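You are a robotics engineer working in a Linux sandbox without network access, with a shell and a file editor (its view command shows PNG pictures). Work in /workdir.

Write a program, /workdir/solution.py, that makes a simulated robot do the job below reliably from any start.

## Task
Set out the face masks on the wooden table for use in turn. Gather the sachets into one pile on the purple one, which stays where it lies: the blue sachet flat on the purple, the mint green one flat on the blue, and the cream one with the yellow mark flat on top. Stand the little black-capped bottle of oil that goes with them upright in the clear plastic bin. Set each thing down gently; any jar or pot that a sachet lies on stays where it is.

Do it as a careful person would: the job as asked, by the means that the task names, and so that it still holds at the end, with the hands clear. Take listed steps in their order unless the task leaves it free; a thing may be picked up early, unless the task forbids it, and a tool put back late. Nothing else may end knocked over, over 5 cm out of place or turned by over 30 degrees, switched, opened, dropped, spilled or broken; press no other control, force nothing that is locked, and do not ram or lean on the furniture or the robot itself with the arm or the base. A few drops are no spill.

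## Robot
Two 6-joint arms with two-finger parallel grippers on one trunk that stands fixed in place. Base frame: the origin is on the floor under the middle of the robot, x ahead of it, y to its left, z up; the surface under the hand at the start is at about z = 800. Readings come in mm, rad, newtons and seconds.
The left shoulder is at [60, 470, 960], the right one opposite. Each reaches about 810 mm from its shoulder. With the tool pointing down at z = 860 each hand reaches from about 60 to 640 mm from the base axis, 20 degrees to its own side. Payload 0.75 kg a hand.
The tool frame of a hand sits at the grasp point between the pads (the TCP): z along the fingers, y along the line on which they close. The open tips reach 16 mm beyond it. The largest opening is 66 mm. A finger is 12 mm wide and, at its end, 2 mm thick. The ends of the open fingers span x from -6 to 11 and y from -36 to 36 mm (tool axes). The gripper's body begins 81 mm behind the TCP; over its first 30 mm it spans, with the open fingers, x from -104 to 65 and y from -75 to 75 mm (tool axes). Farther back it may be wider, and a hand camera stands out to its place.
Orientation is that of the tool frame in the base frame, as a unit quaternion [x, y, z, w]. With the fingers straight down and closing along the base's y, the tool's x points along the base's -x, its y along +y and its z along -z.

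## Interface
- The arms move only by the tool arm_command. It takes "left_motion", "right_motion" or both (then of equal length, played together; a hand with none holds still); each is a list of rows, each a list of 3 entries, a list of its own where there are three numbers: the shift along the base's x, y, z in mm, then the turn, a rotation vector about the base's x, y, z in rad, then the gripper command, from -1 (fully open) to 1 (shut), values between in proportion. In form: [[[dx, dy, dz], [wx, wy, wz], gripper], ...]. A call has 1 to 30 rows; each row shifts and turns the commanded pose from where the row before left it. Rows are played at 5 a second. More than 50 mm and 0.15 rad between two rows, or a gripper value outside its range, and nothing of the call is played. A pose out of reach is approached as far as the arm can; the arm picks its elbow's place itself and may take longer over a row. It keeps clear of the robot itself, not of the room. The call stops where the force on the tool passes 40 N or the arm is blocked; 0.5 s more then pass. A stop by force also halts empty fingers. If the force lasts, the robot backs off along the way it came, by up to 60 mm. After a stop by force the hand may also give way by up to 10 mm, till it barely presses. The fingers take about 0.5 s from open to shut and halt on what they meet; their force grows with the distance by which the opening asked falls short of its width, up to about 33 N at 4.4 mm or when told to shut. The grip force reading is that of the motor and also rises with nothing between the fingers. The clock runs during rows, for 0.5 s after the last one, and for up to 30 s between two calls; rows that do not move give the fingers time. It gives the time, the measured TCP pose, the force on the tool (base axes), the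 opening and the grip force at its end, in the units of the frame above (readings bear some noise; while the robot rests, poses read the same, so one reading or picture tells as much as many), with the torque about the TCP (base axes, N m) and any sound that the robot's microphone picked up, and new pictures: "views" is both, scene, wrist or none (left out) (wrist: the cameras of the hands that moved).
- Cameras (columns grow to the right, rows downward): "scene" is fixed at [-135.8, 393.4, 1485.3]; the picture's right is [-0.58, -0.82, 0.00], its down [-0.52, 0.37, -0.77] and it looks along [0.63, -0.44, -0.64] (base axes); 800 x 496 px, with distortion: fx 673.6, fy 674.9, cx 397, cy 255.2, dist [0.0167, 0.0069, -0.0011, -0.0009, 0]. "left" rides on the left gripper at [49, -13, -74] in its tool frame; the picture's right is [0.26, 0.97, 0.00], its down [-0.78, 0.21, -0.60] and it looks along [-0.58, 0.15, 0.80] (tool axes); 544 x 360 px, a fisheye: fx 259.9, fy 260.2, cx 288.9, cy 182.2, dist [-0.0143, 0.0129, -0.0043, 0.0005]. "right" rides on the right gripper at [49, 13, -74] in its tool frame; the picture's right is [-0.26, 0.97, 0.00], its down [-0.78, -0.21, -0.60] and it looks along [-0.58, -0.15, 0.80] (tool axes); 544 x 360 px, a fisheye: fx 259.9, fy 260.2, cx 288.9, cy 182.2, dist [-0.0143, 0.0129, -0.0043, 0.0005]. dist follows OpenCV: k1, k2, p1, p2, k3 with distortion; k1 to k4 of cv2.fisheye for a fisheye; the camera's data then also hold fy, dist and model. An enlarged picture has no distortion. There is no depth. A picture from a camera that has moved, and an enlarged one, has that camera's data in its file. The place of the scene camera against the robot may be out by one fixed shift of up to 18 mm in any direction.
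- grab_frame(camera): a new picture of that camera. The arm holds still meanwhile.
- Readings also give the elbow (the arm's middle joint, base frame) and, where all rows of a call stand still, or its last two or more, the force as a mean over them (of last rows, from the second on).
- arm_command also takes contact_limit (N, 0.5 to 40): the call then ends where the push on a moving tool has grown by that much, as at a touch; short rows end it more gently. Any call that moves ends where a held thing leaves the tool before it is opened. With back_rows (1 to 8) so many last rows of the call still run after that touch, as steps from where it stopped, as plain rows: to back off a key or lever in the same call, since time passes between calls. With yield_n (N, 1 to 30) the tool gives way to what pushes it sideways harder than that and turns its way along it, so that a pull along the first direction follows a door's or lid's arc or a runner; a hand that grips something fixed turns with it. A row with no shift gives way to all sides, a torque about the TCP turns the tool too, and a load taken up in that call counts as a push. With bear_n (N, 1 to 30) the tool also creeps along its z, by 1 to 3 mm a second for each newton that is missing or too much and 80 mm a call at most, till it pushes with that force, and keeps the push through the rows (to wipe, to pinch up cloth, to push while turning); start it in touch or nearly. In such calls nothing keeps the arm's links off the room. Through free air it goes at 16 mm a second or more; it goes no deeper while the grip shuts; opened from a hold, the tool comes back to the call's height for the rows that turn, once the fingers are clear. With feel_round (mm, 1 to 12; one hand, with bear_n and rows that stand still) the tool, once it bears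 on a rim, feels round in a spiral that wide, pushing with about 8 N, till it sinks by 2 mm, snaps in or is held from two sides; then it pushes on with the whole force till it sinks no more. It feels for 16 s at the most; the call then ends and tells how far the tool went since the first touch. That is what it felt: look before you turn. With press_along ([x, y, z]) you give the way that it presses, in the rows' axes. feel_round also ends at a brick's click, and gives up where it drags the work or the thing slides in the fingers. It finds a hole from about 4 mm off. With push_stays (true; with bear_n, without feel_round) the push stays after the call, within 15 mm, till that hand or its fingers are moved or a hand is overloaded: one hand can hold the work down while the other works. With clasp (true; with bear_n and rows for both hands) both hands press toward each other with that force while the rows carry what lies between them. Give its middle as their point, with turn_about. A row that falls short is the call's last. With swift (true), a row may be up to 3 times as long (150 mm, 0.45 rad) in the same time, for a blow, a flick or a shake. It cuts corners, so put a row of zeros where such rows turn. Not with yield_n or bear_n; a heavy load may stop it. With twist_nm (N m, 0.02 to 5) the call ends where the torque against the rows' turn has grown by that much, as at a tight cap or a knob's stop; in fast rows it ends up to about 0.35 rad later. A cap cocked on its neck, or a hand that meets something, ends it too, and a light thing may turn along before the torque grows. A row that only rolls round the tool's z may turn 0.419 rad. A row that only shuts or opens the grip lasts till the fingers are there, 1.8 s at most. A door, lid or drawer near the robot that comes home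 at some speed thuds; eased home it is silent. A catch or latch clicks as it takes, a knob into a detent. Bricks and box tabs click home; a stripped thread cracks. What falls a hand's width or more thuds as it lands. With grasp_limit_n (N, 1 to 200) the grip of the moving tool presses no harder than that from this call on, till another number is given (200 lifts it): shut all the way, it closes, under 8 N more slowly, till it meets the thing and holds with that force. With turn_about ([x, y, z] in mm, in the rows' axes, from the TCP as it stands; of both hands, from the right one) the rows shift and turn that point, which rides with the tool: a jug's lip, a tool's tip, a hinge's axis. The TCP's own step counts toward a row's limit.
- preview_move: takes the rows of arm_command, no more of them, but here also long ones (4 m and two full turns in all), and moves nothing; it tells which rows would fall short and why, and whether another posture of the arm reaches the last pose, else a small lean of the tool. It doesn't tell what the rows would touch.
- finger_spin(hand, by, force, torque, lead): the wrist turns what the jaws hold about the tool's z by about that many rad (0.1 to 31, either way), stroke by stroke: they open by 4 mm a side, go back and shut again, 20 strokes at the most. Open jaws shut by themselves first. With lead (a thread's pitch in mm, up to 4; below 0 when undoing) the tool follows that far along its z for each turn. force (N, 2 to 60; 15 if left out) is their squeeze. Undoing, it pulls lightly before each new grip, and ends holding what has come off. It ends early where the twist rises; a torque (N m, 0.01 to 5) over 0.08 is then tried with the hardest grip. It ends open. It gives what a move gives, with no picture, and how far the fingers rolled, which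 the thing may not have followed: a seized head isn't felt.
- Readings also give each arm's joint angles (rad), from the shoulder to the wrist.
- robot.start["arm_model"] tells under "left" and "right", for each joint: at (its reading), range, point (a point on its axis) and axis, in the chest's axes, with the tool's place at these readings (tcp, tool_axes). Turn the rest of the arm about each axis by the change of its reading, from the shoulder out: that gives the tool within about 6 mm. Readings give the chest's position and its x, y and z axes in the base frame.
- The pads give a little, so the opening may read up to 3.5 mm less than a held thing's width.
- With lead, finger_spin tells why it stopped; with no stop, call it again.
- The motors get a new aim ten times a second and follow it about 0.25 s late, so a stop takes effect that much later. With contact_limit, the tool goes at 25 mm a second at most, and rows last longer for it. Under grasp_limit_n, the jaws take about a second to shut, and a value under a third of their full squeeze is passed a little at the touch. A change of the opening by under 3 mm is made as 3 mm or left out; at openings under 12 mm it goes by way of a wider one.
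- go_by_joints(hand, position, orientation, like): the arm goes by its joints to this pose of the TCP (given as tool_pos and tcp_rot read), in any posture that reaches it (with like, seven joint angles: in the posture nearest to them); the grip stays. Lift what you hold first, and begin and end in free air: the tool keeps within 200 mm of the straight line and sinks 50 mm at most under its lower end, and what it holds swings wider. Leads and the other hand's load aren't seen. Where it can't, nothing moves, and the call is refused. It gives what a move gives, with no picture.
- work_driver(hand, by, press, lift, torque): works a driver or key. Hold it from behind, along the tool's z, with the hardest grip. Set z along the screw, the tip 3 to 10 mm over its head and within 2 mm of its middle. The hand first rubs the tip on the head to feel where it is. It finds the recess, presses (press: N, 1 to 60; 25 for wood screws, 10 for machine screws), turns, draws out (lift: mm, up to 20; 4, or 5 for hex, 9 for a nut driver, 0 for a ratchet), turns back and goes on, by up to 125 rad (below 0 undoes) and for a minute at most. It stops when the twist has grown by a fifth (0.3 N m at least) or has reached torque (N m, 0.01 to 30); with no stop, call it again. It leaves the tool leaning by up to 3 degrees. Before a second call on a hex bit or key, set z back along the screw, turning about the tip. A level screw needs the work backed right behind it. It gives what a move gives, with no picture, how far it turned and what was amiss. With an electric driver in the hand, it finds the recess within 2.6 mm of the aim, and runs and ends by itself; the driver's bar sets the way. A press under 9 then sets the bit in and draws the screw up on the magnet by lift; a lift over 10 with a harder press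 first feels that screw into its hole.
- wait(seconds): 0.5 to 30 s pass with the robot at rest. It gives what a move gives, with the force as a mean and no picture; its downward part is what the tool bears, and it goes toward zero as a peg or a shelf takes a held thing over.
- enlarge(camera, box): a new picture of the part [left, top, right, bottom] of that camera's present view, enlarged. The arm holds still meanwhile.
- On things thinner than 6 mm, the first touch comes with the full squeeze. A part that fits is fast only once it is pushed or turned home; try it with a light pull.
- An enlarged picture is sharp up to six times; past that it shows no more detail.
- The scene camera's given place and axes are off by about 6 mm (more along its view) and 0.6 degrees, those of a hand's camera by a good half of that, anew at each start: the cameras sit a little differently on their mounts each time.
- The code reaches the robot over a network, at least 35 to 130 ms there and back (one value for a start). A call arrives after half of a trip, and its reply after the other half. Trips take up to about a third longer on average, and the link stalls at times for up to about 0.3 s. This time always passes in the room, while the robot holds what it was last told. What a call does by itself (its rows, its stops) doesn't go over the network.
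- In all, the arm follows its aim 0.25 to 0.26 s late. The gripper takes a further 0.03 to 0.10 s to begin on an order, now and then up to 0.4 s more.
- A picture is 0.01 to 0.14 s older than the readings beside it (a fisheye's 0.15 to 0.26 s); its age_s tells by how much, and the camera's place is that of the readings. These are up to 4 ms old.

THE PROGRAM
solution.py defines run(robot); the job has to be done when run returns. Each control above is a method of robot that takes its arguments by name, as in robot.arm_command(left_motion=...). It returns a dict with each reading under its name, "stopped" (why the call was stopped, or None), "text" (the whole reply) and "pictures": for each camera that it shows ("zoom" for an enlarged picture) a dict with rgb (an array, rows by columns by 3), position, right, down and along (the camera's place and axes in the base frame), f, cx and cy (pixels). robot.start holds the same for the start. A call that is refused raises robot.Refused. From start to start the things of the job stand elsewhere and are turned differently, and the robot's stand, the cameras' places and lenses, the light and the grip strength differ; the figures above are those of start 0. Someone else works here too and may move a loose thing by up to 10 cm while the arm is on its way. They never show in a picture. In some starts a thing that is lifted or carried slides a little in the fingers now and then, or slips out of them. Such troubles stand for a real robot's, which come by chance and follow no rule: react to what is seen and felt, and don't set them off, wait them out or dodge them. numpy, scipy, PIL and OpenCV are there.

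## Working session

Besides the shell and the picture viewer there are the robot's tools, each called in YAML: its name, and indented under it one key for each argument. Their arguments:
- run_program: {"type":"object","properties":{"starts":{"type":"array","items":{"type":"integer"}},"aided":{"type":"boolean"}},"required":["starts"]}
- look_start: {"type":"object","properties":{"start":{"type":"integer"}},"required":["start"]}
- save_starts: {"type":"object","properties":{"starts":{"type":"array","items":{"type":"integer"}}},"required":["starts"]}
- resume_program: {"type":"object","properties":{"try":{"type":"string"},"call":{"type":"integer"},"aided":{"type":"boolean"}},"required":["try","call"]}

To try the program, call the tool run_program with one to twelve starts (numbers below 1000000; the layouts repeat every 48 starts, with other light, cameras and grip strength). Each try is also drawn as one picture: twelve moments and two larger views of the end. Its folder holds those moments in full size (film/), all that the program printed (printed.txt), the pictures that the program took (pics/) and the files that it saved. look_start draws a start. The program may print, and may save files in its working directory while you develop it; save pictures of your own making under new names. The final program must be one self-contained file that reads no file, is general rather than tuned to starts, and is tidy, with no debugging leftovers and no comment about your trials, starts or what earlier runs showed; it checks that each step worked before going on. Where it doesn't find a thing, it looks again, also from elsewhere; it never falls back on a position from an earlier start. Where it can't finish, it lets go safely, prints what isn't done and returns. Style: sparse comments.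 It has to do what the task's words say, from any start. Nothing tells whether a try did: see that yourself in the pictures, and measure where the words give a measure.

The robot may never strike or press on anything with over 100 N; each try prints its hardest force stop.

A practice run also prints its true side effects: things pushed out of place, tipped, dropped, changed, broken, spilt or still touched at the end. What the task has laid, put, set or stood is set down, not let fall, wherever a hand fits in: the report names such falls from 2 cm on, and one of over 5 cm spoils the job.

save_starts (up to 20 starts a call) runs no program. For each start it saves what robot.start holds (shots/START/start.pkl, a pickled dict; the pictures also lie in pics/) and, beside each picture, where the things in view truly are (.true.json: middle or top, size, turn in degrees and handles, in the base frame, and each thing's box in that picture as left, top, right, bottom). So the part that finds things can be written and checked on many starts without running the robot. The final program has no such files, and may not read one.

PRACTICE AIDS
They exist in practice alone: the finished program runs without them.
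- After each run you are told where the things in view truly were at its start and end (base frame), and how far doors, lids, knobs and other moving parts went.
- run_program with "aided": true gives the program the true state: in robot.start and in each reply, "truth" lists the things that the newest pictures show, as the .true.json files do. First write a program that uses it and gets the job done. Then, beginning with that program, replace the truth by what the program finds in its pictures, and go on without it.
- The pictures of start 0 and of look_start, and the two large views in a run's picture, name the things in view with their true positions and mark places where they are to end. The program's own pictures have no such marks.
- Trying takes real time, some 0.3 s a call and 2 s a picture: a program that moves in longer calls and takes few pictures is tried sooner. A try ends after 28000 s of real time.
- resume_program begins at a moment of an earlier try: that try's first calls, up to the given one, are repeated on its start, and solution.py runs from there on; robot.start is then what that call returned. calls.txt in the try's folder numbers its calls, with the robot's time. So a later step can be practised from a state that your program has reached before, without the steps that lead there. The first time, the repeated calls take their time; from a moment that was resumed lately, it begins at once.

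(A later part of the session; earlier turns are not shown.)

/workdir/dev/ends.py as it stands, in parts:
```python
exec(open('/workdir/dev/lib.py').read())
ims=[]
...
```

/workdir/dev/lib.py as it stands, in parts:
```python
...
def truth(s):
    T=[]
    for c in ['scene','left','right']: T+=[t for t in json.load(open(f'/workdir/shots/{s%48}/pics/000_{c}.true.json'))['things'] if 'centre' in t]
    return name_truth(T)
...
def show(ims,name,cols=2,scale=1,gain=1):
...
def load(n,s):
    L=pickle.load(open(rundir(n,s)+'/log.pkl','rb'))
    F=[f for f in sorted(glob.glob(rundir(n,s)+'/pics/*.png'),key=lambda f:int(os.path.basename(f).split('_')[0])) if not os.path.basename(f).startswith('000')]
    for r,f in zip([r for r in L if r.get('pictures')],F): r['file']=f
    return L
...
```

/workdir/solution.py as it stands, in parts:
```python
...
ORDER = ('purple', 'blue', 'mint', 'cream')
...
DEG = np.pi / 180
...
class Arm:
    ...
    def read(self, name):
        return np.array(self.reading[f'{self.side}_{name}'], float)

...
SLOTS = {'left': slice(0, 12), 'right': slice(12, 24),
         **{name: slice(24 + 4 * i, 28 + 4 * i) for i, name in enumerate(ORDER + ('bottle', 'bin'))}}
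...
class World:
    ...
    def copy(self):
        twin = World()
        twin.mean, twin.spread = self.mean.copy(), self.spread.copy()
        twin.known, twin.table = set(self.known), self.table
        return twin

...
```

```bash
cd /workdir && python - <<'E'
exec(open('/workdir/dev/lib.py').read())
def sheet(d,names,out):
    ims=[]
    for n in names:
        im=cv2.imread(f'{d}/pics/{n}.png')[:,:,::-1].astype(float); im=np.clip(im*115/im.mean(),0,255).astype(np.uint8).copy()
        cv2.putText(im,n,(4,18),0,.6,(255,255,0),2); ims.append(im)
    show(ims,out,cols=3)
sheet('runs/064_start452',['055_right','071_right','075_right','078_right','089_right','094_left'],'a')
sheet('runs/064_start451',['127_left','131_left','134_left','138_left','141_left','145_left'],'b')
E
sed -n 1185,1292p solution.py; sed -n 60,100p runs/064_start452/calls.txt | tr '\n' ';'
```

```text
        return isinstance(self.load, Reach) and self.arms[self.load.hold.side].read('width') < 8

    # ---- looking

    def identify(self, shot, name):
        """Looks for a sachet all over a picture."""
        layer, slack = self.piled.index(name) if name in self.piled else 0, shot.slack
        heights = TABLE + SACHET[2] + np.array([2 * SACHET[2] * layer, *STAND_HEIGHTS * (name != 'purple')])
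        for score, place in search_sachet(shot, name, heights, self.world.sachets):
            low = name in self.piled and place[2] < RAISED
            doubt = [30, 30, .5 if low else 20, .4]
            if score < .25:
                return
            self.hints[name] = max(self.hints.get(name, (0,)), (score, *place[:3]))
            trial = self.world.copy()
            trial.put(name, place, doubt)
            fitting = trial.update(shot, list(trial.sachets))[name]
            found, sides, sure = trial[name], by_side(np.isin(np.arange(len(EDGE)), fitting)) > .25, False
            if score > .45 and abs(found[2] - place[2]) < 10 and len(fitting) >= 45 and sides.sum() >= 3:
                again = any(norm((eye - shot.eye)[:2]) > 100 and norm((old - found)[:3]) < 10
                            for eye, old in self.sightings[name])
                sure = again or shot.bounds(name, trial.sachets, sides, not low)
                self.sightings[name].append((shot.eye, found))
            shot.slack = slack
            shot.calibrate(self.world[shot.side])
            if sure:
                self.world.put(name, found, doubt)
                return

    def forget(self, name):
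        self.hints[name], self.sightings[name] = (.3, *self.world[name][:3]), []
        self.world.known.discard(name)

    def misses(self, shot, name, sachets, fitting, least):
        """Whether a picture shows a sachet not to be at its place, which a held one might merely hide."""
        poor = fitting < least * max(shot.open_edge(name, sachets), 36)
        if self.load:
            return poor and shot.share(shot.wood(), name, sachets) > .15
        return poor or shot.tint(name, sachets) < .35

    def look(self, arm, watch=None, least=.4, seek=()):
        """Takes a picture into the estimate. A watched sachet may have shifted, and is forgotten if it has gone."""
        shot = arm.shoot()
        shot.calibrate(self.world[arm.side])
        if isinstance(self.load, Grasp):
            point = arm.point(self.load.hold)
            blank(shot.clear, shot.pixels(sheet_points(self.load, point[None], droop(point[4:5]))), 12)
        self.world.aim(shot)
        for name in seek:
            if name not in self.world.known:
                self.identify(shot, name)
        worlds = [self.world.copy()]
        if watch:
            worlds.append(self.world.copy())
            worlds[1].put(watch, self.world[watch], [15, 15, 3, .2])
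        fits, first = [], shot.slack
        for world in worlds:
            shot.slack = first
            shot.calibrate(world[arm.side])
            fits.append((len(world.update(shot, list(world.sachets)).get(watch, ())), shot.slack))
        moved = fits[-1][0] > 1.15 * fits[0][0] + 6
        world, (fitting, shot.slack) = worlds[moved], fits[moved]
        shot.calibrate(world[arm.side])
        if watch and self.misses(shot, watch, world.sachets, fitting, least):
            self.forget(watch)
            return False
        self.world, arm.offsets, arm.slack = world, world[arm.side][:6], shot.slack[:3].copy()
        self.shots.append(shot)
        return True

    def view(self, target, distance=340., choice=0, **options):
        """Looks at a point with the handiest camera, or with the laden hand's from somewhere above."""
        if self.load:
            hold, spot = self.load.hold, target[:2] + 60 * level(2.4 * choice)[:2]
            here, ahead = self.arms[hold.side].point(hold), bearing(hold.side, spot)
            points = [np.r_[spot - 40 * level(heading)[:2], here[2], heading, here[4:]]
                      for heading in ahead + np.arange(-2, 3) * .7]
            cost, way = min((carry(hold, here, point, self.solids()) for point in points), key=lambda way: way[0])
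            if np.isfinite(cost):
                self.look(self.convey(way[-1]), **options)
            return
        views = [(cost + 3 * (side not in self.out), side, joints)
                 for side in SHOULDER for cost, side, joints in viewpoints(side, np.array(target, float), distance)]
        if views:
            _, side, joints = sorted(views, key=lambda view: view[0])[choice % len(views)]
            arm = self.use(side)
            arm.swing(joints - arm.offsets, 66, self.solids())
            self.look(arm, **options)

    def calibrated(self, shots):
        for shot in shots:
            shot.calibrate(self.world[shot.side])
        return shots

    def recent(self, count):
        return self.calibrated(list(self.shots)[-count:])

    def find_sachet(self, name):
        spots = iter(OVERVIEW + WIDER)
        for attempt in range(18):
            if name in self.world.known:
                return self.world[name]
            hint = self.hints.pop(name, None)
            if hint and attempt % 4 < 3:
                self.view(hint[1:], 380, 3 * (attempt % 4) + attempt // 4, seek=[name])
            else:
                self.view([*next(spots, OVERVIEW[0]), TABLE + 30], 400, seek=[name])
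        raise Trouble(f'the {name} sachet is not to be seen')
60 119.7 s arm_command;61 120.8 s wait;62 120.8 s grab_frame;63 124.8 s arm_command;64 125.6 s arm_command;65 126.8 s arm_command;66 128.9 s arm_command;67 131.8 s arm_command;68 138.0 s arm_command;69 139.1 s wait;70 139.1 s grab_frame;71 147.9 s arm_command;72 151.7 s arm_command;73 152.8 s wait;74 152.8 s grab_frame;75 155.1 s arm_command;76 156.2 s wait;77 156.2 s grab_frame;78 158.3 s arm_command;79 159.4 s wait;80 159.5 s grab_frame;81 161.0 s arm_command;82 162.6 s arm_command;83 163.6 s arm_command;84 164.6 s wait;85 166.4 s arm_command;86 168.8 s arm_command;87 170.5 s arm_command;88 171.3 s arm_command;89 172.4 s wait;90 176.5 s arm_command;91 177.6 s wait;92 177.7 s grab_frame;93 180.8 s arm_command;94 181.9 s wait;95 181.9 s grab_frame;96 183.9 s arm_command;97 185.0 s wait;98 185.1 s grab_frame;99 189.7 s arm_command;100 190.7 s arm_command;
```

View /workdir/view/a.png

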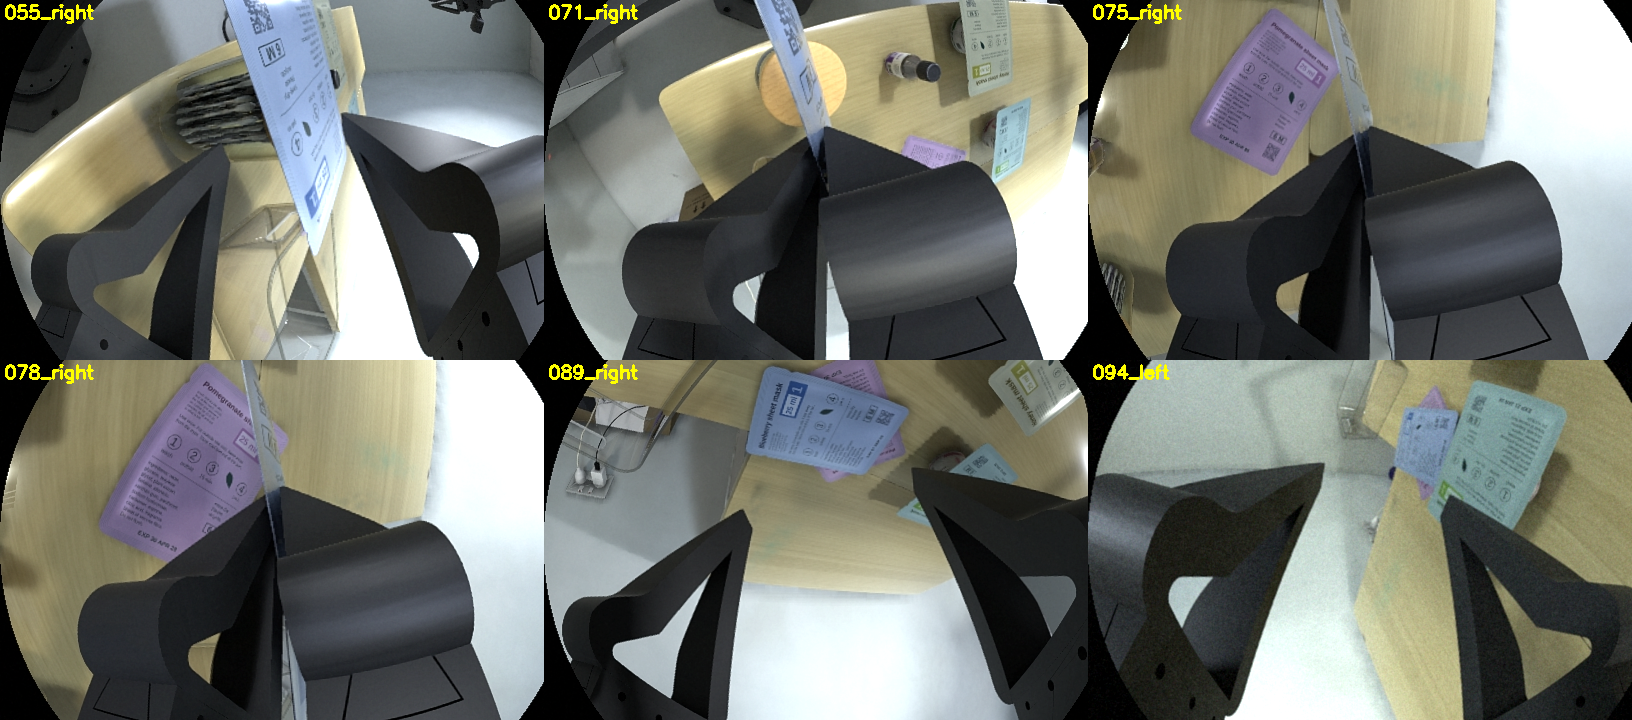

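View /workdir/view/b.png

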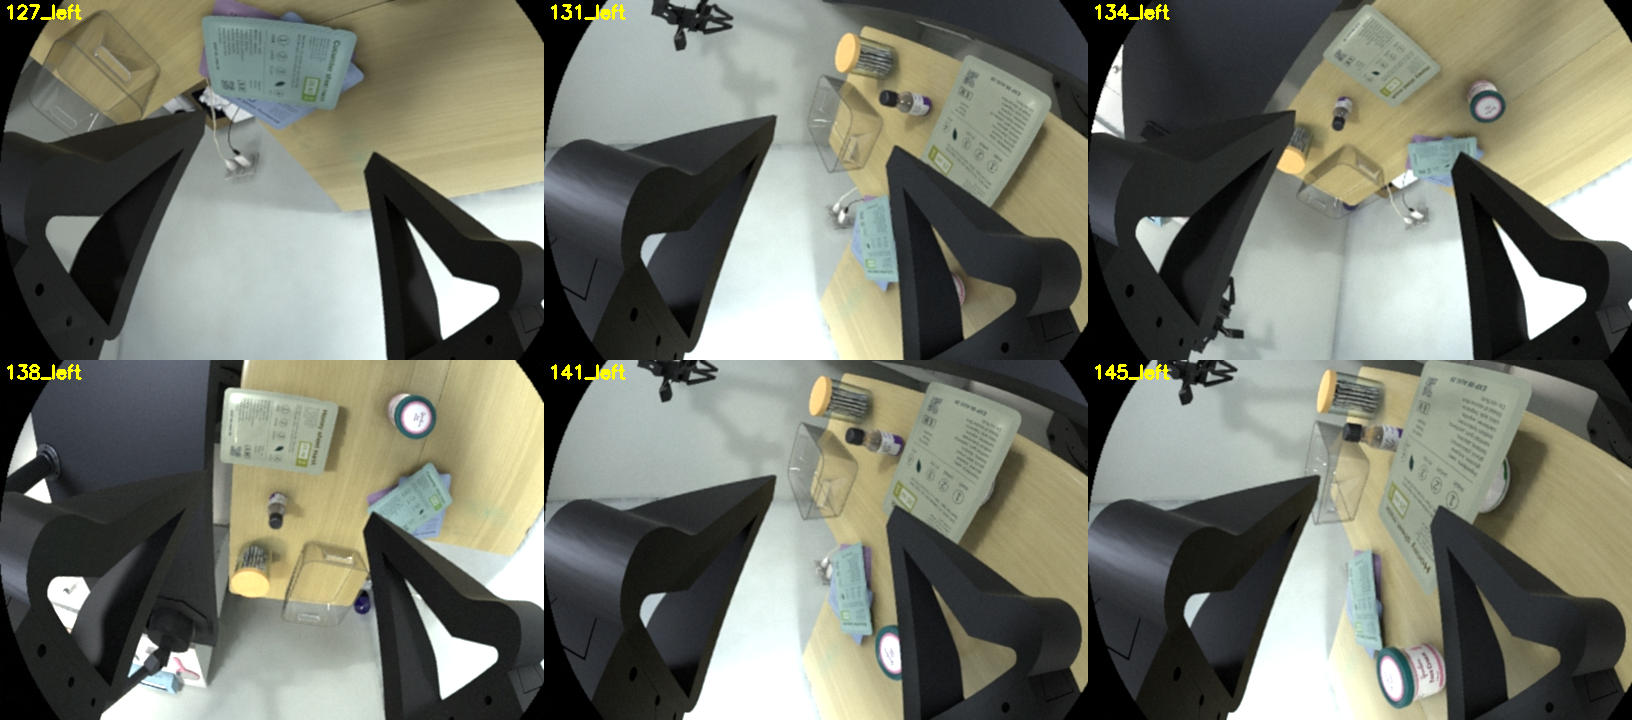

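```bash
cd /workdir && cat dev/mk.sh && echo ---- && cat dev/hook.py && echo ---- && cat dev/spy.py && echo ---- && ls src && wc -l src/* && cat dev/whyseek.py && cat dev/tsurvey.py
```

```text
#!/bin/bash
cd /workdir; cat src/[a-y]_*.py "$@" dev/hook.py > solution.py; python -m py_compile solution.py
----


import pickle as _pk, time as _time, traceback as _tb
class _Tap:
    def __init__(s, robot):
        s._r = robot; s.start = robot.start; s.Refused = robot.Refused; s.log = []; s.n = 0; s.truth = robot.start.get('truth')
    def mark(s, tag, **kw): s.log.append(dict(call='mark', tag=tag, n=s.n, **kw))
    def __getattr__(s, name):
        f = getattr(s._r, name)
        def call(**kw):
            r = f(**kw); s.n += 1
            d = {k: v for k, v in r.items() if k != 'pictures'}
            d['pictures'] = {c: {k: v for k, v in p.items() if k != 'rgb'} for c, p in (r.get('pictures') or {}).items()}
            d.update(call=name, kw=kw, n=s.n); s.log.append(d)
            if r.get('truth'): s.truth = r['truth']
            return r
        return call
_run = run
def run(robot):
    global TAP
    np.set_printoptions(suppress=True, precision=2, linewidth=200)
    TAP = _Tap(robot); TAP.mark('start', **{k: v for k, v in robot.start.items() if k not in ('pictures', 'arm_model', 'text')})
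    try: _run(TAP)
    except Trouble as e: print('TROUBLE',TAP.n,e)
    except Exception: print(_tb.format_exc()[-400:])
    finally: import resource; print('M%d'%(resource.getrusage(0).ru_maxrss/1024),end=''); _pk.dump(TAP.log, open('log.pkl', 'wb'))
----


def _spy():
    S=type('S',(),{})()
    def wrapm(cls,name,before=None,after=None):
        f=getattr(cls,name)
        def g(self,*a,**k):
            if before: before(self,*a,**k)
            r=f(self,*a,**k)
            if after: after(self,r,*a,**k)
            return r
        setattr(cls,name,g)
    def look(self,r,arm,watch=None,least=.4,**kw):
        w=self.world
        TAP.mark('look',side=arm.side,kw=dict(kw,watch=watch,load=bool(self.load)),ok=r,mean=w.mean.copy(),known=set(w.known),slack=self.shots[-1].slack,spread=w.spread.copy())
    wrapm(Job,'look',after=look)
    def misses(self,r,shot,name,sa,fitting,least):
        f=fitting/max(shot.open_edge(name,sa),36)
        if f<.5 or r: print('<%s%.2f w%.2f?%d>'%(name[:2],f,shot.share(shot.wood(),name,sa),TAP.n),end='')
    wrapm(Job,'misses',after=misses)
    wrapm(Job,'survey',after=lambda self,r: print('views',len(self.shots),end=''))
    def pick(self,name,g):
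        print('\n'+name[:2],'%s%s f%d p%d'%(g.hold.side[0],'u' if g.hold.roll*OUTWARD[g.hold.side]<0 else 'd',round(g.angle/DEG)%180,round(g.pitch/DEG)),end=' ')
        TAP.mark('pick',name=name,grasp=tuple(g[1:]))
    wrapm(Job,'pick',pick)
    def lay(self,name,l,least):
        S.job=self; S.h=self.world['purple'][3]+l.turn; S.g=self.load; S.yaw=S.h-self.load.angle; S.first=True; S.off=l.offset
        print('>%+d p%d/%d s%d'%(round(wrap(S.h)/DEG),round(l.pitch/DEG),round(l.hang/DEG),l.slide)+' o%d'%round(norm(l.offset))*int(norm(l.offset)>0),end=' ')
    wrapm(Job,'lay',lay)
    def check(self,r,name):
        t=(self.world['purple']+self.world[self.piled[-2]])/2+np.r_[S.off,0]; e=((self.world[name]-t)[:3]@about(2,S.h))[:2]; tw=wrap(self.world[name][3]-S.yaw,np.pi)/DEG
        print('(%d %d t%d)'%(*e.round(),round(tw)),end=' ')
        if S.first: TAP.mark('laid',name=name,e=e,tw=tw,angle=S.g.angle,side=S.g.hold.side,roll=S.g.hold.roll)
        S.first=False
    wrapm(Job,'check_sachet',after=check)
    wrapm(Job,'take_bottle',lambda self,r: print('\nbottle %s p%d'%(r.hold.side[0],round(r.pitch/DEG)),end=' '),lambda self,_,r: print('w%.1f'%self.arms[r.hold.side].read('width'),end=' '))
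    wrapm(Arm,'lower',after=lambda self,r,*a: print('w%.1f dz%.0f'%(self.read('width'),r),end=' '))
    wrapm(Shot,'tint',after=lambda self,r,name,sa: print('T%.2f'%r,end=' ') if len(sa)==1 and not r<.2 else 0)
    _play=Arm.play
    def play(self,aims):
        if 'left the tool' in (self.reading.get('stopped') or '') and self.opening==PINCH: print('~%d'%TAP.n,end=' ')
        _play(self,aims)
    Arm.play=play
    wrapm(Arm,'pinch',after=lambda self,r: print('w%.1f/%d'%(self.read('width'),self.read('finger_force')),end=' '))
    wrapm(Job,'back_off',lambda self: print('@%d'%TAP.n,end=' '))
_spy()
----
a_geom.py
b_arm.py
c_vision.py
c_world.py
c_x_search.py
d_plan.py
e_job.py
  133 src/a_geom.py
  179 src/b_arm.py
  218 src/c_vision.py
   82 src/c_world.py
  113 src/c_x_search.py
  398 src/d_plan.py
  466 src/e_job.py
 1589 total
exec(open('/workdir/dev/seepics.py').read().split("if __name__")[0])
n,s,a,b=map(int,sys.argv[1:5]); name=sys.argv[5]; L=load(n,s); ims=[]
for i,r in enumerate(L):
    if a<=r['n']<=b and r.get('file') and list(r['pictures'])[0] in SHOULDER:
        sh,w=shot_at(n,s,L,i); w.known.discard(name)
        res=search_sachet(sh,name,TABLE+2.5+np.array([0,53,95.]),w.sachets); sc,pl=res[0]
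        t=w.copy(); t.put(name,pl,[30,30,20,.4]); f=t.update(sh,list(t.sachets))[name]
        shown,spill=sh.beyond(name,t.sachets)
        print(r['n'],sh.side,[round(float(x[0]),2) for x in res],pl.round(1),t[name].round(1),len(f),by_side(np.isin(np.arange(len(EDGE)),f)).round(2),shown.round(1),spill.round(2),'tint %.2f'%sh.tint(name,t.sachets))
        ims.append(drawn_on(sh,t,str(r['n'])))
show(ims[:9],'a',cols=3,scale=.85)
exec(open('/workdir/dev/lib.py').read())
from multiprocessing import Pool
def one(d):
    n,s=int(d[:3]),int(d.split('start')[1]); T=truth(s); first={}; fills=[]
    try:
      for job,sh,r in replay(n,s):
        for k in job.world.sachets: first.setdefault(k,len(job.shots))
        W=job.world.sachets
        fills+=[f for a,f in (sh.fill(k,W) for k in W) if a>.3]
        if len(job.shots)==5: break
    except Exception as e: return d+repr(e)
    E={k:(W[k]-T[k])[:3] for k in W}; m=np.median(list(E.values()),0)
    return '%s %s err %d minfill %.2f'%(d,''.join(str(first.get(k,'-')) for k in ORDER),max(norm(e-m) for e in E.values()),min(fills))
if __name__=='__main__':
    D=[d for d in sorted(os.listdir('/workdir/runs')) if int(d[:3])>=int(sys.argv[1]) and os.path.exists('/workdir/runs/'+d+'/log.pkl')]
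    with Pool(2) as p:
        for o in p.imap(one,D): print(o,flush=True)
```

```bash
cd /workdir && python - <<'E'
exec(open('/workdir/dev/lib.py').read())
def sheet(d,names,out):
    ims=[]
    for n in names:
        im=cv2.imread(f'{d}/pics/{n}.png')[:,:,::-1].astype(float); im=np.clip(im*115/im.mean(),0,255).astype(np.uint8).copy()
        cv2.putText(im,n,(4,18),0,.6,(255,255,0),2); ims.append(im)
    show(ims,out,cols=3,scale=.9)
sheet('runs/064_start452',['007_left','011_left','015_left','020_right','024_right','029_left','034_right','038_right','042_right'],'a')
E
```

```text
(no output)
```

View /workdir/view/a.png

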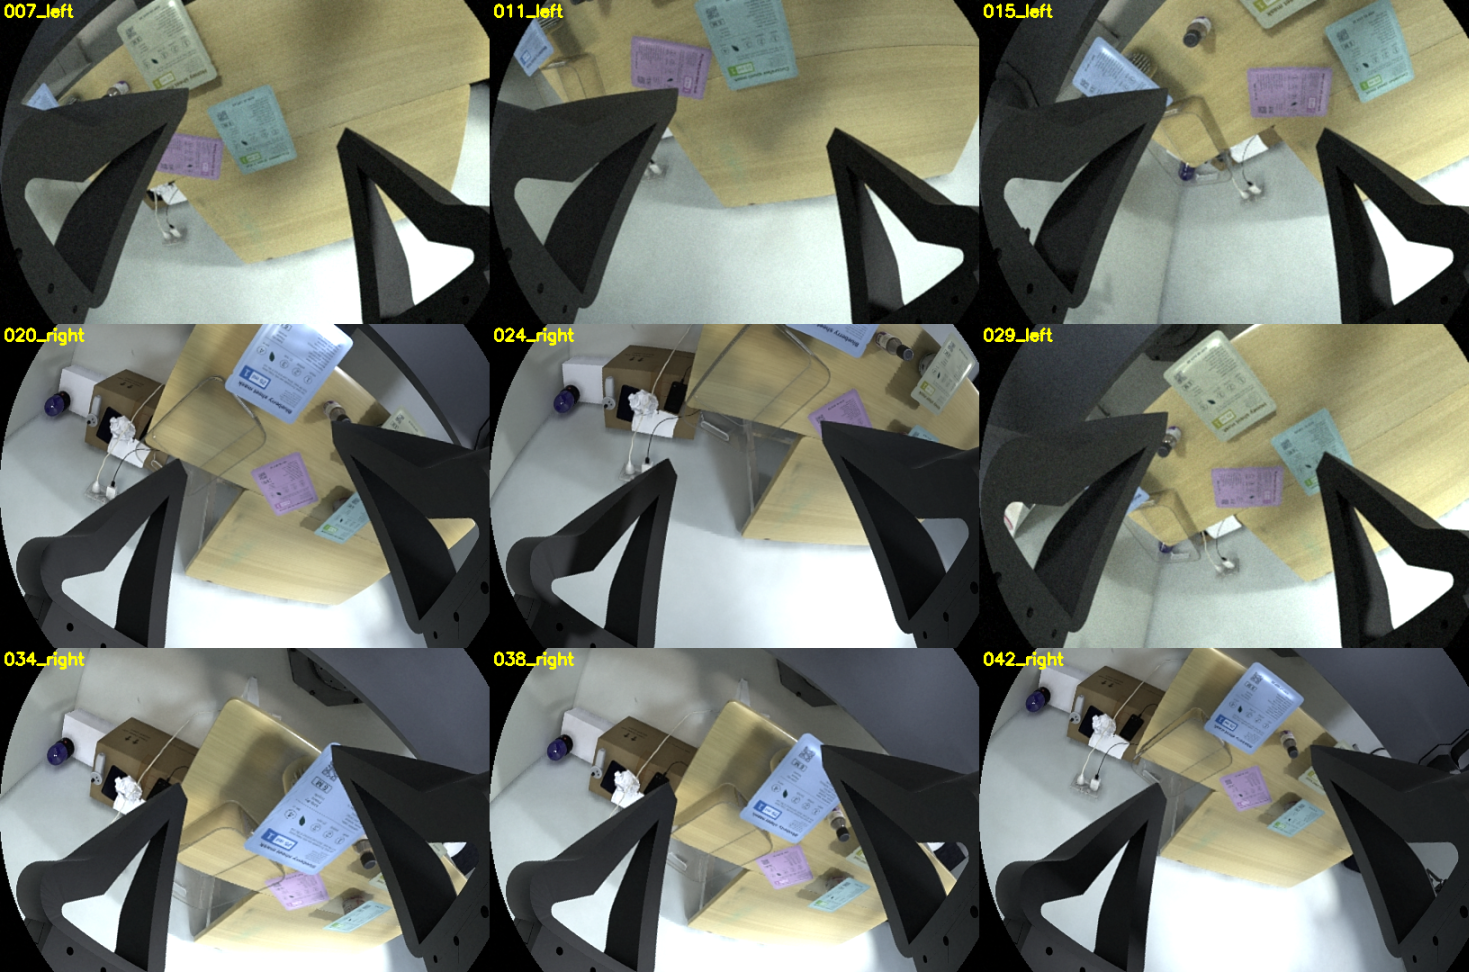

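```bash
cd /workdir && dev/mk.sh dev/spy.py && cat src/c_world.py src/c_x_search.py && sed -n 60,218p src/c_vision.py && sed -n 60,120p dev/lib.py | grep -n "def replay" -A22
```

```text
# ---------------------------------------------------------------- the estimate of the scene

SLOTS = {'left': slice(0, 12), 'right': slice(12, 24),
         **{name: slice(24 + 4 * i, 28 + 4 * i) for i, name in enumerate(ORDER + ('bottle', 'bin'))}}
ARM_DOUBT = [.02, .008, .01, .04, .03, .025] + [2.5] * 3 + [.005] * 3
SLACK_DOUBT = np.array([1.3] * 3 + [.004] * 3)


class World:
    """One Gaussian estimate of the arms' calibration and the things' places, bettered by each picture."""

    def __init__(self):
        self.mean, self.known, self.table = np.zeros(48), set(), None
        self.spread = np.diag(np.r_[ARM_DOUBT, ARM_DOUBT, np.ones(24)] ** 2)

    def __getitem__(self, name):
        return self.mean[SLOTS[name]].copy()

    def put(self, name, place, doubt):
        slot = SLOTS[name]
        self.spread[slot], self.spread[:, slot] = 0, 0
        self.mean[slot], self.spread[slot, slot] = place, np.diag(np.square(doubt))
        self.known.add(name)

    def put_beside(self, name, place):
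        """Notes a thing so that it shares in later corrections to the purple sachet's place."""
        self.put(name, place, [1, 1, 1, .01])
        own, other = np.r_[SLOTS[name]][:2], np.r_[SLOTS['purple']][:2]
        self.spread[own] += self.spread[other]
        self.spread[:, own] += self.spread[:, other]

    def copy(self):
        twin = World()
        twin.mean, twin.spread = self.mean.copy(), self.spread.copy()
        twin.known, twin.table = set(self.known), self.table
        return twin

    def doubt(self, name):
        return np.sqrt(self.spread.diagonal()[SLOTS[name]])

    @property
    def sachets(self):
        return {name: self[name] for name in ORDER if name in self.known}

    def aim(self, shot):
        shot.slack = np.zeros(6)
        shot.calibrate(self[shot.side])
        span = np.clip(3 * self.doubt(shot.side)[3:6].max(), .025, .14)
        shot.slack = shot.align(self.sachets, span)
        shot.calibrate(self[shot.side])

    def update(self, shot, names, reaches=(16, 10, 5, 3)):
        """Fits the estimate to the outlines of the named things; tells for each which outline points fit."""
        if not names:
            return {}
        expected = np.r_[self.mean, np.zeros(6)]
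        used = np.concatenate([np.r_[SLOTS[name]] for name in (shot.side, *names)] + [np.arange(48, 54)])
        firmness = np.diag(np.r_[np.zeros(48), SLACK_DOUBT ** -2])
        firmness[:48, :48] = np.linalg.inv(self.spread)

        def misses(trial):
            self.mean, shot.slack = trial[:48], trial[48:]
            shot.calibrate(self[shot.side])
            return [((shot.pixels(placed(self[name], EDGE[found])) - pixels) * normals).sum(1)
                    for name, (found, pixels, normals) in edges.items()]

        values = np.r_[self.mean, shot.slack]
        for reach in reaches:
            edges = {name: shot.sachet_edges(name, self.sachets, reach) for name in names}
            for _ in range(3):
                miss = np.concatenate(misses(values))
                slope = np.zeros((54, len(miss)))
                slope[used] = [(np.concatenate(misses(values + step)) - miss) / 1e-5
                               for step in np.eye(54)[used] * 1e-5]
                weighted = slope / (1 + (5 * miss / reach) ** 2)
                curvature = firmness + weighted @ slope.T
                values = values - np.linalg.solve(curvature, weighted @ miss + firmness @ (values - expected))
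            left_over = misses(values)
        self.spread = np.linalg.inv(curvature)[:48, :48]
        return {name: edges[name][0][np.abs(miss) < 1.2] for name, miss in zip(names, left_over)}


# ---------------------------------------------------------------- searching the table

CELL = 2.5
PLAN = np.stack(np.meshgrid(np.arange(120, 900, CELL), np.arange(-560, 680, CELL), 0., indexing='ij'), -1)[:, :, 0]


def rim_distance(points, half, radius):
    """How far points lie outside a rounded rectangle."""
    corner = np.abs(points[..., :2]) - half[:2] + radius
    return norm(np.maximum(corner, 0)) + np.minimum(corner.max(-1), 0) - radius


def from_above(shot, evidence, height, sachets):
    """What a picture holds for each cell of a level plane; nothing where that is hidden."""
    points = PLAN + height * UP
    return sample(evidence * shot.clear, shot.pixels(points)) * ~shot.covered(points, sachets)


def tabletop(shots, sachets):
    """For each cell, 1 if it mostly shows wood or lies behind a sachet."""
    points, votes = PLAN + TABLE * UP, -.1
    for shot in shots:
        pixels = shot.pixels(points)
        table = np.maximum(sample(shot.wood(), pixels), shot.covered(points, sachets))
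        votes += sample(shot.clear, pixels) * (table - .45)
    return (cv2.blur(votes, (31, 31)) > 0).astype(np.float32)


def against_table(shot, evidence, height, world):
    """As from above, but only where the table is the background, for the floor is cluttered with dark things."""
    behind = shot.eye + (PLAN - shot.eye) * (TABLE - shot.eye[2]) / (height - shot.eye[2])
    cells = (behind - PLAN[0, 0])[..., 1::-1] / CELL
    return from_above(shot, evidence, height, world.sachets) * sample(world.table, cells)


def around(place, reach):
    return norm(PLAN[..., :2] - place[:2]) < reach


def best_match(layers, yaws, allowed=True):
    """The score, x, y and yaw at which (map, template as a function of local points) pairs match best."""
    best, reach = (-np.inf,), np.arange(-52, 53) * CELL
    window = np.stack(np.meshgrid(reach, reach, 0., indexing='ij'), -1)[:, :, 0]
    for yaw in yaws:
        scores = sum(cv2.filter2D(values, -1, template(window @ about(2, yaw)).astype(np.float32),
                                  borderType=cv2.BORDER_CONSTANT) for values, template in layers)
        cell = np.unravel_index(np.argmax(np.where(allowed, scores, -np.inf)), scores.shape)
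        best = max(best, (scores[cell], *PLAN[cell][:2], yaw))
    return best


def band(half, radius, inner, outer, ahead=0.):
    """A template for the mean between two distances from a shape's rim."""
    def template(points):
        distance = rim_distance(points - [ahead, 0, 0], half, radius)
        within = (distance > inner) & (distance < outer)
        return within / within.sum()
    return template


def drawn(half, radius):
    def template(points):
        line = np.maximum(1 - np.abs(rim_distance(points, half, radius)) / 3, 0)
        return line / line.sum()
    return template


def search_sachet(shot, name, heights, others):
    """The best score and place for each height, best first."""
    found, inside, outside = [], shot.printed(name) - .3, .3 - shot.member(name)
    for height in heights:
        layers = [(from_above(shot, inside, height, others), band(SACHET, 8, -99, -1)),
                  (from_above(shot, outside, height, others), band(SACHET, 8, 3, 17))]
        score, x, y, yaw = best_match(layers, np.arange(0, 180, 12) * DEG)
        found.append((score, np.array([x, y, height, yaw])))
    return sorted(found, key=lambda item: -item[0])


def search_standing(shots, world, allowed=True):
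    """Both ends of the bottle's black cap are matched, so that a slanted view doesn't shift it."""
    values = np.mean([against_table(shot, shot.black() - .3, TABLE + BOTTLE_HEIGHT - depth, world)
                      for shot in shots for depth in (1, CAP_HEIGHT - 2)], 0)
    cap = np.full(2, CAP_RADIUS), CAP_RADIUS
    score, x, y, _ = best_match([(values, band(*cap, -99, -1)), (-values, band(*cap, 3, 14))], [0], allowed)
    return score, np.array([x, y, TABLE, 0])


def search_lying(shots, world, allowed):
    """The place of a bottle on its side is that of its foot, turned towards its cap."""
    layers, height = [], TABLE + BOTTLE_RADIUS
    for evidence, half, ahead in ((Shot.black, [CAP_HEIGHT / 2, CAP_RADIUS], BOTTLE_HEIGHT - CAP_HEIGHT / 2),
                                  (Shot.glass, [24, BOTTLE_RADIUS], 26)):
        values = .46 * np.mean([against_table(shot, evidence(shot) - .3, height, world) for shot in shots], 0)
        layers += [(values, band(np.array(half), 3, -99, -1, ahead)), (-values, band(np.array(half), 3, 3, 12, ahead))]
    score, x, y, yaw = best_match(layers, np.arange(0, 360, 8) * DEG, allowed)
    return score, np.array([x, y, height, yaw])


def search_bin(shots, sachets, allowed=True):
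    lines = [(shot, shot.lines(sachets)) for shot in shots]
    layers = [(np.mean([from_above(*pair, TABLE + height, sachets) for pair in lines], 0), drawn(half, 16))
              for height, half in ((2 * BIN[2] - 3, BIN - 1), (BIN_FLOOR, BIN - 10))]
    rough = best_match(layers, np.arange(0, 180, 3) * DEG, allowed)[3]
    score, x, y, yaw = best_match(layers, rough + np.arange(-2, 3) * DEG, allowed)
    return score, np.array([x, y, TABLE + BIN[2], yaw])


def bare_table(shots, sachets, width):
    """Points on the table round which a whole square shows nothing but wood."""
    wood = np.max([from_above(shot, shot.wood(), TABLE, sachets) for shot in shots], 0)
    return PLAN[::6, ::6][cv2.blur(wood, (int(width / CELL),) * 2)[::6, ::6] > .97] + TABLE * UP
    """A picture from a hand, and where its camera truly was."""

    def __init__(self, camera, arm):
        self.camera, self.side, self.joints, self.members = camera, arm.side, arm.joints, {}
        self.read_tcp, self.read_axes = arm.read_pose()
        self.model_tcp, self.model_axes = forward(self.side, self.joints)
        self.tcp, self.tilt, self.slack = self.read_tcp, np.eye(3), np.zeros(6)
        self.rgb = cv2.GaussianBlur(camera['rgb'].astype(np.float32), (0, 0), .7) + 1
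        hue = np.log(self.rgb[..., ::2] / self.rgb[..., 1:2])
        smooth, lit = cv2.blur(hue, (5, 5)), self.rgb[..., 1] > 25
        arm.wood_hues.append(warmest(smooth[lit]))
        table = np.median(arm.wood_hues, 0)
        for _ in range(2):
            wood = lit & (norm(smooth - table) < .1)
            if wood.mean() < .002:
                raise Trouble('a picture shows no table')
            table = np.median(smooth[wood], 0)
        self.hue = hue - table
        self.light = self.rgb[..., 1] / np.median(self.rgb[..., 1][wood])
        row, column = np.indices(wood.shape)
        self.clear = (np.hypot(column - camera['cx'], row - camera['cy']) < 1.05 * camera['f']).astype(np.float32)
        finger = FINGER * [1.1, 1, 1] + [0, arm.read('width') / 2, 0]
        for sign in (1, -1):
            blank(self.clear, project(camera, finger * [1, sign, 1] @ self.read_axes.T + self.read_tcp), 5)

    def calibrate(self, calibration):
        """Takes joint offsets, and the shift and turn of the camera on its mount."""
        tcp, axes = forward(self.side, self.joints + calibration[:6])
        self.tcp = self.read_tcp + tcp - self.model_tcp + axes @ calibration[6:9] + self.slack[:3]
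        self.tilt = turn(self.slack[3:]) @ axes @ turn(calibration[9:]) @ self.model_axes.T

    def member(self, name):
        """How well each pixel has that sachet's colour, which its print draws towards grey."""
        if name not in self.members:
            offset, fade = self.hue - HUES[name], GREY - HUES[name]
            share = np.clip(offset @ fade / (fade @ fade), -.5, .35)
            match = np.clip((.11 - norm(offset - share[..., None] * fade)) / .06, 0, 1)
            self.members[name] = (match * np.clip((self.light - .25) / .15, 0, 1)).astype(np.float32)
        return self.members[name]

    def printed(self, name):
        """Where the colour is that sachet's and bears print, as the floor doesn't."""
        member, light = self.member(name), np.log(self.light)
        inner = cv2.erode(cv2.blur(member, (5, 5)) * self.clear, np.ones((7, 7)))
        detail = np.abs(cv2.GaussianBlur(light, (0, 0), 1) - cv2.GaussianBlur(light, (0, 0), 3))
        density = cv2.GaussianBlur(detail * inner, (0, 0), 8) / (cv2.GaussianBlur(inner, (0, 0), 8) + .02)
        return member * np.clip(density / .006 - 1, 0, 1)

    def wood(self):
        return (norm(cv2.blur(self.hue, (3, 3))) < .12).astype(np.float32)

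    def glass(self):
        """Whatever isn't wood, with the gaps filled through which the wood shows."""
        kernel = cv2.getStructuringElement(cv2.MORPH_ELLIPSE, (13, 13))
        return cv2.morphologyEx(1 - self.wood(), cv2.MORPH_CLOSE, kernel)

    def black(self):
        """Dark grey, or so dark that the hue is only that of the light."""
        grey = np.clip((.7 - self.light) / .2, 0, 1) * np.clip((self.hue[..., 1] - .08) / .14, 0, 1)
        return np.maximum(grey, np.clip((.42 - self.light) / .1, 0, 1))

    def lines(self, sachets):
        """Thin dark or grey lines, which is all that shows of clear plastic."""
        kernel = cv2.getStructuringElement(cv2.MORPH_ELLIPSE, (7, 7))
        depth = sum(weight * np.minimum(cv2.morphologyEx(image, cv2.MORPH_BLACKHAT, kernel) / .08, 1)
                    for image, weight in ((np.log(self.light), 1), (-self.hue[..., 1], .7))) * (self.light > .25)
        depth -= cv2.GaussianBlur(depth, (0, 0), 5)
        for place in sachets.values():
            blank(depth, self.pixels(placed(place, EDGE + 4 * EDGE_NORMAL)), 4)
        return depth

    def pixels(self, points):
        return project(self.camera, (points - self.tcp) @ self.tilt + self.read_tcp)

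    @property
    def eye(self):
        return self.tilt @ (self.camera['position'] - self.read_tcp) + self.tcp

    def covered(self, points, sachets, name=None):
        """Which points lie behind one of the other sachets."""
        eye, hidden = self.eye, np.zeros(points.shape[:-1], bool)
        for other, place in sachets.items():
            if other != name:
                share = (place[2] - eye[2]) / (points[..., 2] - eye[2])
                local = (eye + share[..., None] * (points - eye) - place[:3]) @ about(2, place[3])
                hidden |= (share > 0) & (share < 1) & (np.abs(local[..., :2]) < SACHET[:2] + 3).all(-1)
        return hidden

    def shows(self, points, sachets, name=None):
        return (sample(self.clear, self.pixels(points)) > .99) & ~self.covered(points, sachets, name)

    def profiles(self, points, normals, offsets):
        """Pixels on short lines across an outline, with the outline's own pixels and normals in the picture."""
        at = self.pixels(points)
        along = self.pixels(points + np.cross(normals, UP)) - at
        along /= norm(along)[:, None] + 1e-9
        across = along[:, ::-1] * [1, -1]
        across *= np.sign(((self.pixels(points + normals) - at) * across).sum(1))[:, None]
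        lines = at[:, None] + offsets[:, None] * across[:, None]
        return lines[:, :, None] + np.array([[-1], [0], [1]]) * along[:, None, None], at, across

    def sachet_edges(self, name, sachets, reach):
        """Which points of the sachet's outline show within `reach` pixels of their place, their pixels and normals."""
        points, half = placed(sachets[name], EDGE), 6
        offsets = np.arange(-reach - half / 2, reach + half / 2 + .1, .5)
        lines, at, across = self.profiles(points, EDGE_NORMAL @ about(2, sachets[name][3]).T, offsets)
        total = np.pad(sample(self.member(name), lines).mean(2).cumsum(1), ((0, 0), (1, 0)))
        step = (2 * total[:, half:-half] - total[:, :-2 * half] - total[:, 2 * half:]) / half
        start = np.argmax(step - .15 * np.abs(offsets[half:1 - half]) / reach, 1)
        each = np.arange(len(points))
        window = lines[each[:, None], start[:, None] + np.arange(2 * half)]
        colour = sample(self.rgb, window).mean(2)
        inside, outside = colour[:, :2].mean(1), colour[:, -2:].mean(1)
        change = inside - outside
        share = ((colour - outside[:, None]) * change[:, None]).sum(-1) / (norm(change)[:, None] ** 2 + 1e-6)
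        found = offsets[start] - .25 + np.clip(share, 0, 1).sum(1) / 2
        behind_robot = (outside[:, 1] < .45 * inside[:, 1]) & (outside[:, 2] > .85 * outside[:, 1])
        good = ((step[each, start] > .45) & (sample(self.clear, window).min((1, 2)) > .99)
                & ~behind_robot & ~self.covered(points, sachets, name))
        return np.flatnonzero(good), (at + found[:, None] * across)[good], across[good]

    def open_edge(self, name, sachets):
        """How many points of a sachet's outline could show, being neither hidden nor in front of the dark robot."""
        points = placed(sachets[name], EDGE + 4 * EDGE_NORMAL)
        return self.shows(points, sachets, name) @ (1 - sample(self.black(), self.pixels(points)))

    def beyond(self, name, sachets):
        """For each side of a sachet, how much of what lies just outside it shows, and how much has its colour."""
        points = placed(sachets[name], EDGE + 18 * EDGE_NORMAL)
        shown = self.shows(points, sachets, name)
        return by_side(shown), by_side(shown * sample(self.printed(name), self.pixels(points)))

    def bounds(self, name, sachets, sides, whole):
        """Whether a sachet ends where it is thought to; from a part of it, its height can't be told from its turn."""
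        shown, spill = self.beyond(name, sachets)
        return spill.max() < .52 and (not whole or (sides | (shown > .6)).all())

    def share(self, evidence, name, sachets):
        """The mean of a picture's evidence over a sachet's place; not a number where too little of it shows."""
        points = placed(sachets[name], FACE)
        values = sample(evidence, self.pixels(points))[self.shows(points, sachets, name)]
        return values.mean() if len(values) > len(FACE) / 4 else np.nan

    def tint(self, name, sachets):
        return self.share(self.member(name), name, sachets)

    def align(self, sachets, span):
        """The slack that turns the camera, by up to `span`, to where the sachets' colours match best."""
        eye, angles = self.eye, np.linspace(-span, span, 2 * int(span / .012) + 1)
        swings = np.array([a * self.camera['right'] + b * self.camera['down'] for a, b in product(angles, angles)])
        turns, scores = turn(swings), -.03 * norm(swings) / span
        for name, place in sachets.items():
            for pattern, weight in ((FACE, 1), ((EDGE + 8 * EDGE_NORMAL)[::2], -.7)):
                points = placed(place, pattern)
                pixels = self.pixels((points[~self.covered(points, sachets, name)] - eye) @ turns + eye)
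                votes = (sample(self.member(name), pixels) - .3) * sample(self.clear, pixels)
                scores += weight * votes.sum(1) / len(pattern)
        best = np.argmax(scores)
        return np.r_[turns[best] @ (self.tcp - eye) + eye - self.tcp, swings[best]]
11:def replay(n,s):
12-    job=Job.__new__(Job); job.world,job.shots,job.hints,job.stands,job.piled=World(),[],{},{},['purple']
13-    for r,last,nx in shots_of(n,s):
14-        sd=list(r['pictures'])[0]; arm=FakeArm(sd,last); arm.shoot=lambda: Shot(pic(n,s,r),arm)
15-        job.look(arm,seek=ORDER if len(job.shots)<7 else ())
16-        yield job,job.shots[-1],r
```

run_program:
  starts: [451,452]

```text
start 451: the program ran to its end; ended at 369 s after 210 calls; force stops 0; side effects: none; picture: runs/065_start451/film.png
truly, at the start (base frame, mm): oil dropper bottle middle [308.0, -60.0, 840.0], turned -90.0 degrees; clear organiser bin top [433.0, -241.0, 803.0], turned -5.0 degrees; face mask sachet middle [278.0, -200.0, 897.0], turned -90.0 degrees; face mask sachet middle [565.0, -23.0, 802.0], turned -54.0 degrees; face mask sachet middle [488.0, 150.0, 855.0], turned -90.0 degrees; face mask sachet middle [288.0, 80.0, 855.0], turned -90.0 degrees; clay mask jar middle [288.0, 80.0, 825.0], turned -90.0 degrees; lid middle [308.0, -60.0, 874.0], turned -90.0 degrees; face cream jar middle [488.0, 150.0, 825.0], turned -90.0 degrees; cotton bud pot middle [278.0, -200.0, 847.0], turned -90.0 degrees; clear organiser bin middle [433.0, -241.0, 837.0], turned -5.0 degrees
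truly, at the end (base frame, mm): oil dropper bottle middle [433.0, -238.0, 843.0], turned -127.0 degrees; clear organiser bin top [433.0, -241.0, 803.0], turned -5.0 degrees; face mask sachet middle [589.0, -23.0, 807.0]; face mask sachet middle [565.0, -23.0, 802.0], turned -54.0 degrees; face mask sachet middle [565.0, -23.0, 810.0]; face mask sachet middle [567.0, -25.0, 814.0]; lid middle [433.0, -238.0, 877.0], turned -127.0 degrees; cotton bud pot middle [278.0, -200.0, 847.0], turned -90.0 degrees; clear organiser bin middle [433.0, -241.0, 837.0], turned -5.0 degrees
views 9
bl ru f102 p20 w2.0/3 w2.0/3 >+21 p47/48 s0 ~62 (14 1 t5) 
mi lu f90 p20 w1.7/1 w1.7/0 >-33 p47/48 s20 (-11 -3 t-1) 
cr lu f90 p20 <cr0.39 w0.42?113>Setback: the cream sachet is not where it was
@113 
cr lu f90 p20 w2.0/2 w2.0/1 >-34 p47/48 s0 (-1 1 t-4) 
bottle r p85 w30.9 w30.6 dz0 Done: the sachets are piled and the bottle stands in the bin.
M250

start 452: the program ran to its end; ended at 64 s after 33 calls; force stops 0; side effects: none; picture: runs/065_start452/film.png
truly, at the start (base frame, mm): oil dropper bottle middle [344.0, -10.0, 840.0], turned -90.0 degrees; clear organiser bin top [506.0, -200.0, 803.0], turned 69.0 degrees; face mask sachet middle [314.0, -150.0, 897.0], turned -90.0 degrees; face mask sachet middle [546.0, 29.0, 802.0], turned -33.0 degrees; face mask sachet middle [524.0, 200.0, 855.0], turned -90.0 degrees; face mask sachet middle [324.0, 130.0, 855.0], turned -90.0 degrees; lid middle [324.0, 130.0, 848.0], turned -90.0 degrees; cotton bud pot middle [314.0, -150.0, 847.0], turned -90.0 degrees; lid middle [344.0, -10.0, 874.0], turned -90.0 degrees; clay mask jar middle [324.0, 130.0, 825.0], turned -90.0 degrees; lid middle [524.0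, 200.0, 848.0], turned -90.0 degrees; clear organiser bin middle [506.0, -200.0, 837.0], turned 69.0 degrees; face cream jar middle [524.0, 200.0, 825.0], turned -90.0 degrees
truly, at the end (base frame, mm): oil dropper bottle middle [344.0, -10.0, 840.0], turned -90.0 degrees; clear organiser bin top [506.0, -200.0, 803.0], turned 69.0 degrees; face mask sachet middle [314.0, -150.0, 897.0], turned -90.0 degrees; face mask sachet middle [546.0, 29.0, 802.0], turned -33.0 degrees; face mask sachet middle [524.0, 200.0, 855.0], turned -90.0 degrees; face mask sachet middle [324.0, 130.0, 855.0], turned -90.0 degrees; cotton bud pot middle [314.0, -150.0, 847.0], turned -90.0 degrees; lid middle [344.0, -10.0, 874.0], turned -90.0 degrees
views 6<bl0.00 w0.39?27>g
    if after: after(self,r,*a,**k)
              ~~~~~^^^^^^^^^^^^^^^
  File "solution.py", line 1620, in check
    t=(self.world['purple']+self.world[self.piled[-2]])/2+np.r_[S.off,0]; e=((self.world[name]-t)[:3]@about(2,S.h))[:2]; tw=wrap(self.world[name][3]-S.yaw,np.pi)/DEG
                                                                ^^^^^
AttributeError: 'S' object has no attribute 'off'

M194
```

```bash
cd /workdir && cp dev/final_058.py solution.py && cat dev/seepics.py && python - <<'E'
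exec(open('/workdir/dev/lib.py').read())
for s in (452,451):
    L=load(65,s); print(s,{k:v[:4].round(1).tolist() for k,v in truth(s).items() if k in ORDER})
    for r in L:
        if r['call']=='mark' and r['tag']=='look' and (s==452 or r['n']<40 or 100<r['n']<135):
            print(r['n'],r['side'][0],r['ok'],r['kw'].get('watch'),{k:(r['mean'][SLOTS[k]]*[1,1,1,1/DEG]).round().astype(int).tolist() for k in ('blue','cream') if k in r['known']})
E
```

```text
exec(open('/workdir/dev/lib.py').read())
def shot_at(n,s,L,i):
    r=L[i]; last=[q for q in L[:i] if 'left_tool_pos' in q][-1]; side=list(r['pictures'])[0]
    sh=Shot(pic(n,s,r),FakeArm(side,last)); mk=[q for q in L[i:i+3] if q['call']=='mark' and q['tag']=='look']
    w=World()
    if mk: w.mean=mk[0]['mean'].copy(); w.known=set(mk[0]['known']); w.spread=mk[0]['spread'].copy(); sh.slack=mk[0]['slack']
    sh.calibrate(w[side]); return sh,w
def drawn_on(sh,w,label=''):
    im=sh.camera['rgb'].astype(float); im=np.clip(im*115/im[im.sum(2)>20].mean(),0,255).astype(np.uint8).copy()
    for k,p in w.sachets.items():
        for u in sh.pixels(placed(p,EDGE)): cv2.circle(im,tuple(int(round(v)) for v in np.clip(u,-99,999)),1,{'purple':(255,0,255),'blue':(0,0,255),'mint':(0,255,0),'cream':(255,128,0)}[k],-1)
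    cv2.putText(im,label,(5,20),0,.7,(255,255,0),2); return im
if __name__=='__main__':
    n,s=int(sys.argv[1]),int(sys.argv[2]); L=load(n,s); want=[int(a) for a in sys.argv[3:]]
    I=[i for i,r in enumerate(L) if r.get('file') and list(r['pictures'])[0] in SHOULDER]; print([L[i]['n'] for i in I])
    show([drawn_on(*shot_at(n,s,L,i),str(L[i]['n'])) for i in I if L[i]['n'] in want],'a',cols=3,scale=.9)
452 {'blue': [314.0, -150.0, 897.5, 0.0], 'cream': [324.0, 130.0, 855.5, 0.0], 'mint': [524.0, 200.0, 855.5, 0.0], 'purple': [546.0, 29.0, 802.5, 1.0]}
6 l True None {}
9 l True None {}
12 l True None {'blue': [265, -241, 799, 90]}
16 r True None {'blue': [262, -241, 799, 90]}
19 r True None {'blue': [263, -241, 799, 90]}
23 l True None {'blue': [264, -241, 799, 90], 'cream': [321, 137, 859, 0]}
27 r False blue {'cream': [321, 137, 859, 0]}
30 r True None {'cream': [321, 138, 859, 0]}
33 r True None {'blue': [311, -147, 902, 0], 'cream': [321, 138, 857, 0]}
451 {'blue': [278.0, -200.0, 897.5, 0.0], 'cream': [288.0, 80.0, 855.5, 0.0], 'mint': [488.0, 150.0, 855.5, 0.0], 'purple': [565.0, -23.0, 802.5, 0.6]}
6 l True None {}
9 l True None {}
12 l True None {}
16 r True None {}
19 r True None {}
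22 r True None {}
25 r True None {}
28 r True None {'blue': [279, -207, 901, 0]}
31 r True None {'blue': [280, -205, 901, 0], 'cream': [270, 65, 903, 0]}
34 r True blue {'blue': [279, -204, 900, 0], 'cream': [270, 66, 901, 0]}
37 r True blue {'blue': [279, -204, 900, 0], 'cream': [270, 66, 901, 0]}
101 l True blue {'blue': [580, -14, 807, -76], 'cream': [268, 67, 904, 0]}
110 l True mint {'blue': [580, -13, 807, -76], 'cream': [267, 67, 904, 1]}
113 l False cream {'blue': [580, -13, 807, -76]}
116 l True None {'blue': [580, -14, 807, -76]}
119 l True None {'blue': [580, -14, 807, -76], 'cream': [286, 84, 855, 1]}
122 l True cream {'blue': [580, -14, 807, -76], 'cream': [286, 84, 856, 1]}
125 l True cream {'blue': [580, -14, 807, -76], 'cream': [286, 84, 857, 1]}
130 l True None {'blue': [580, -14, 807, -76], 'cream': [285, 84, 857, 1]}
```

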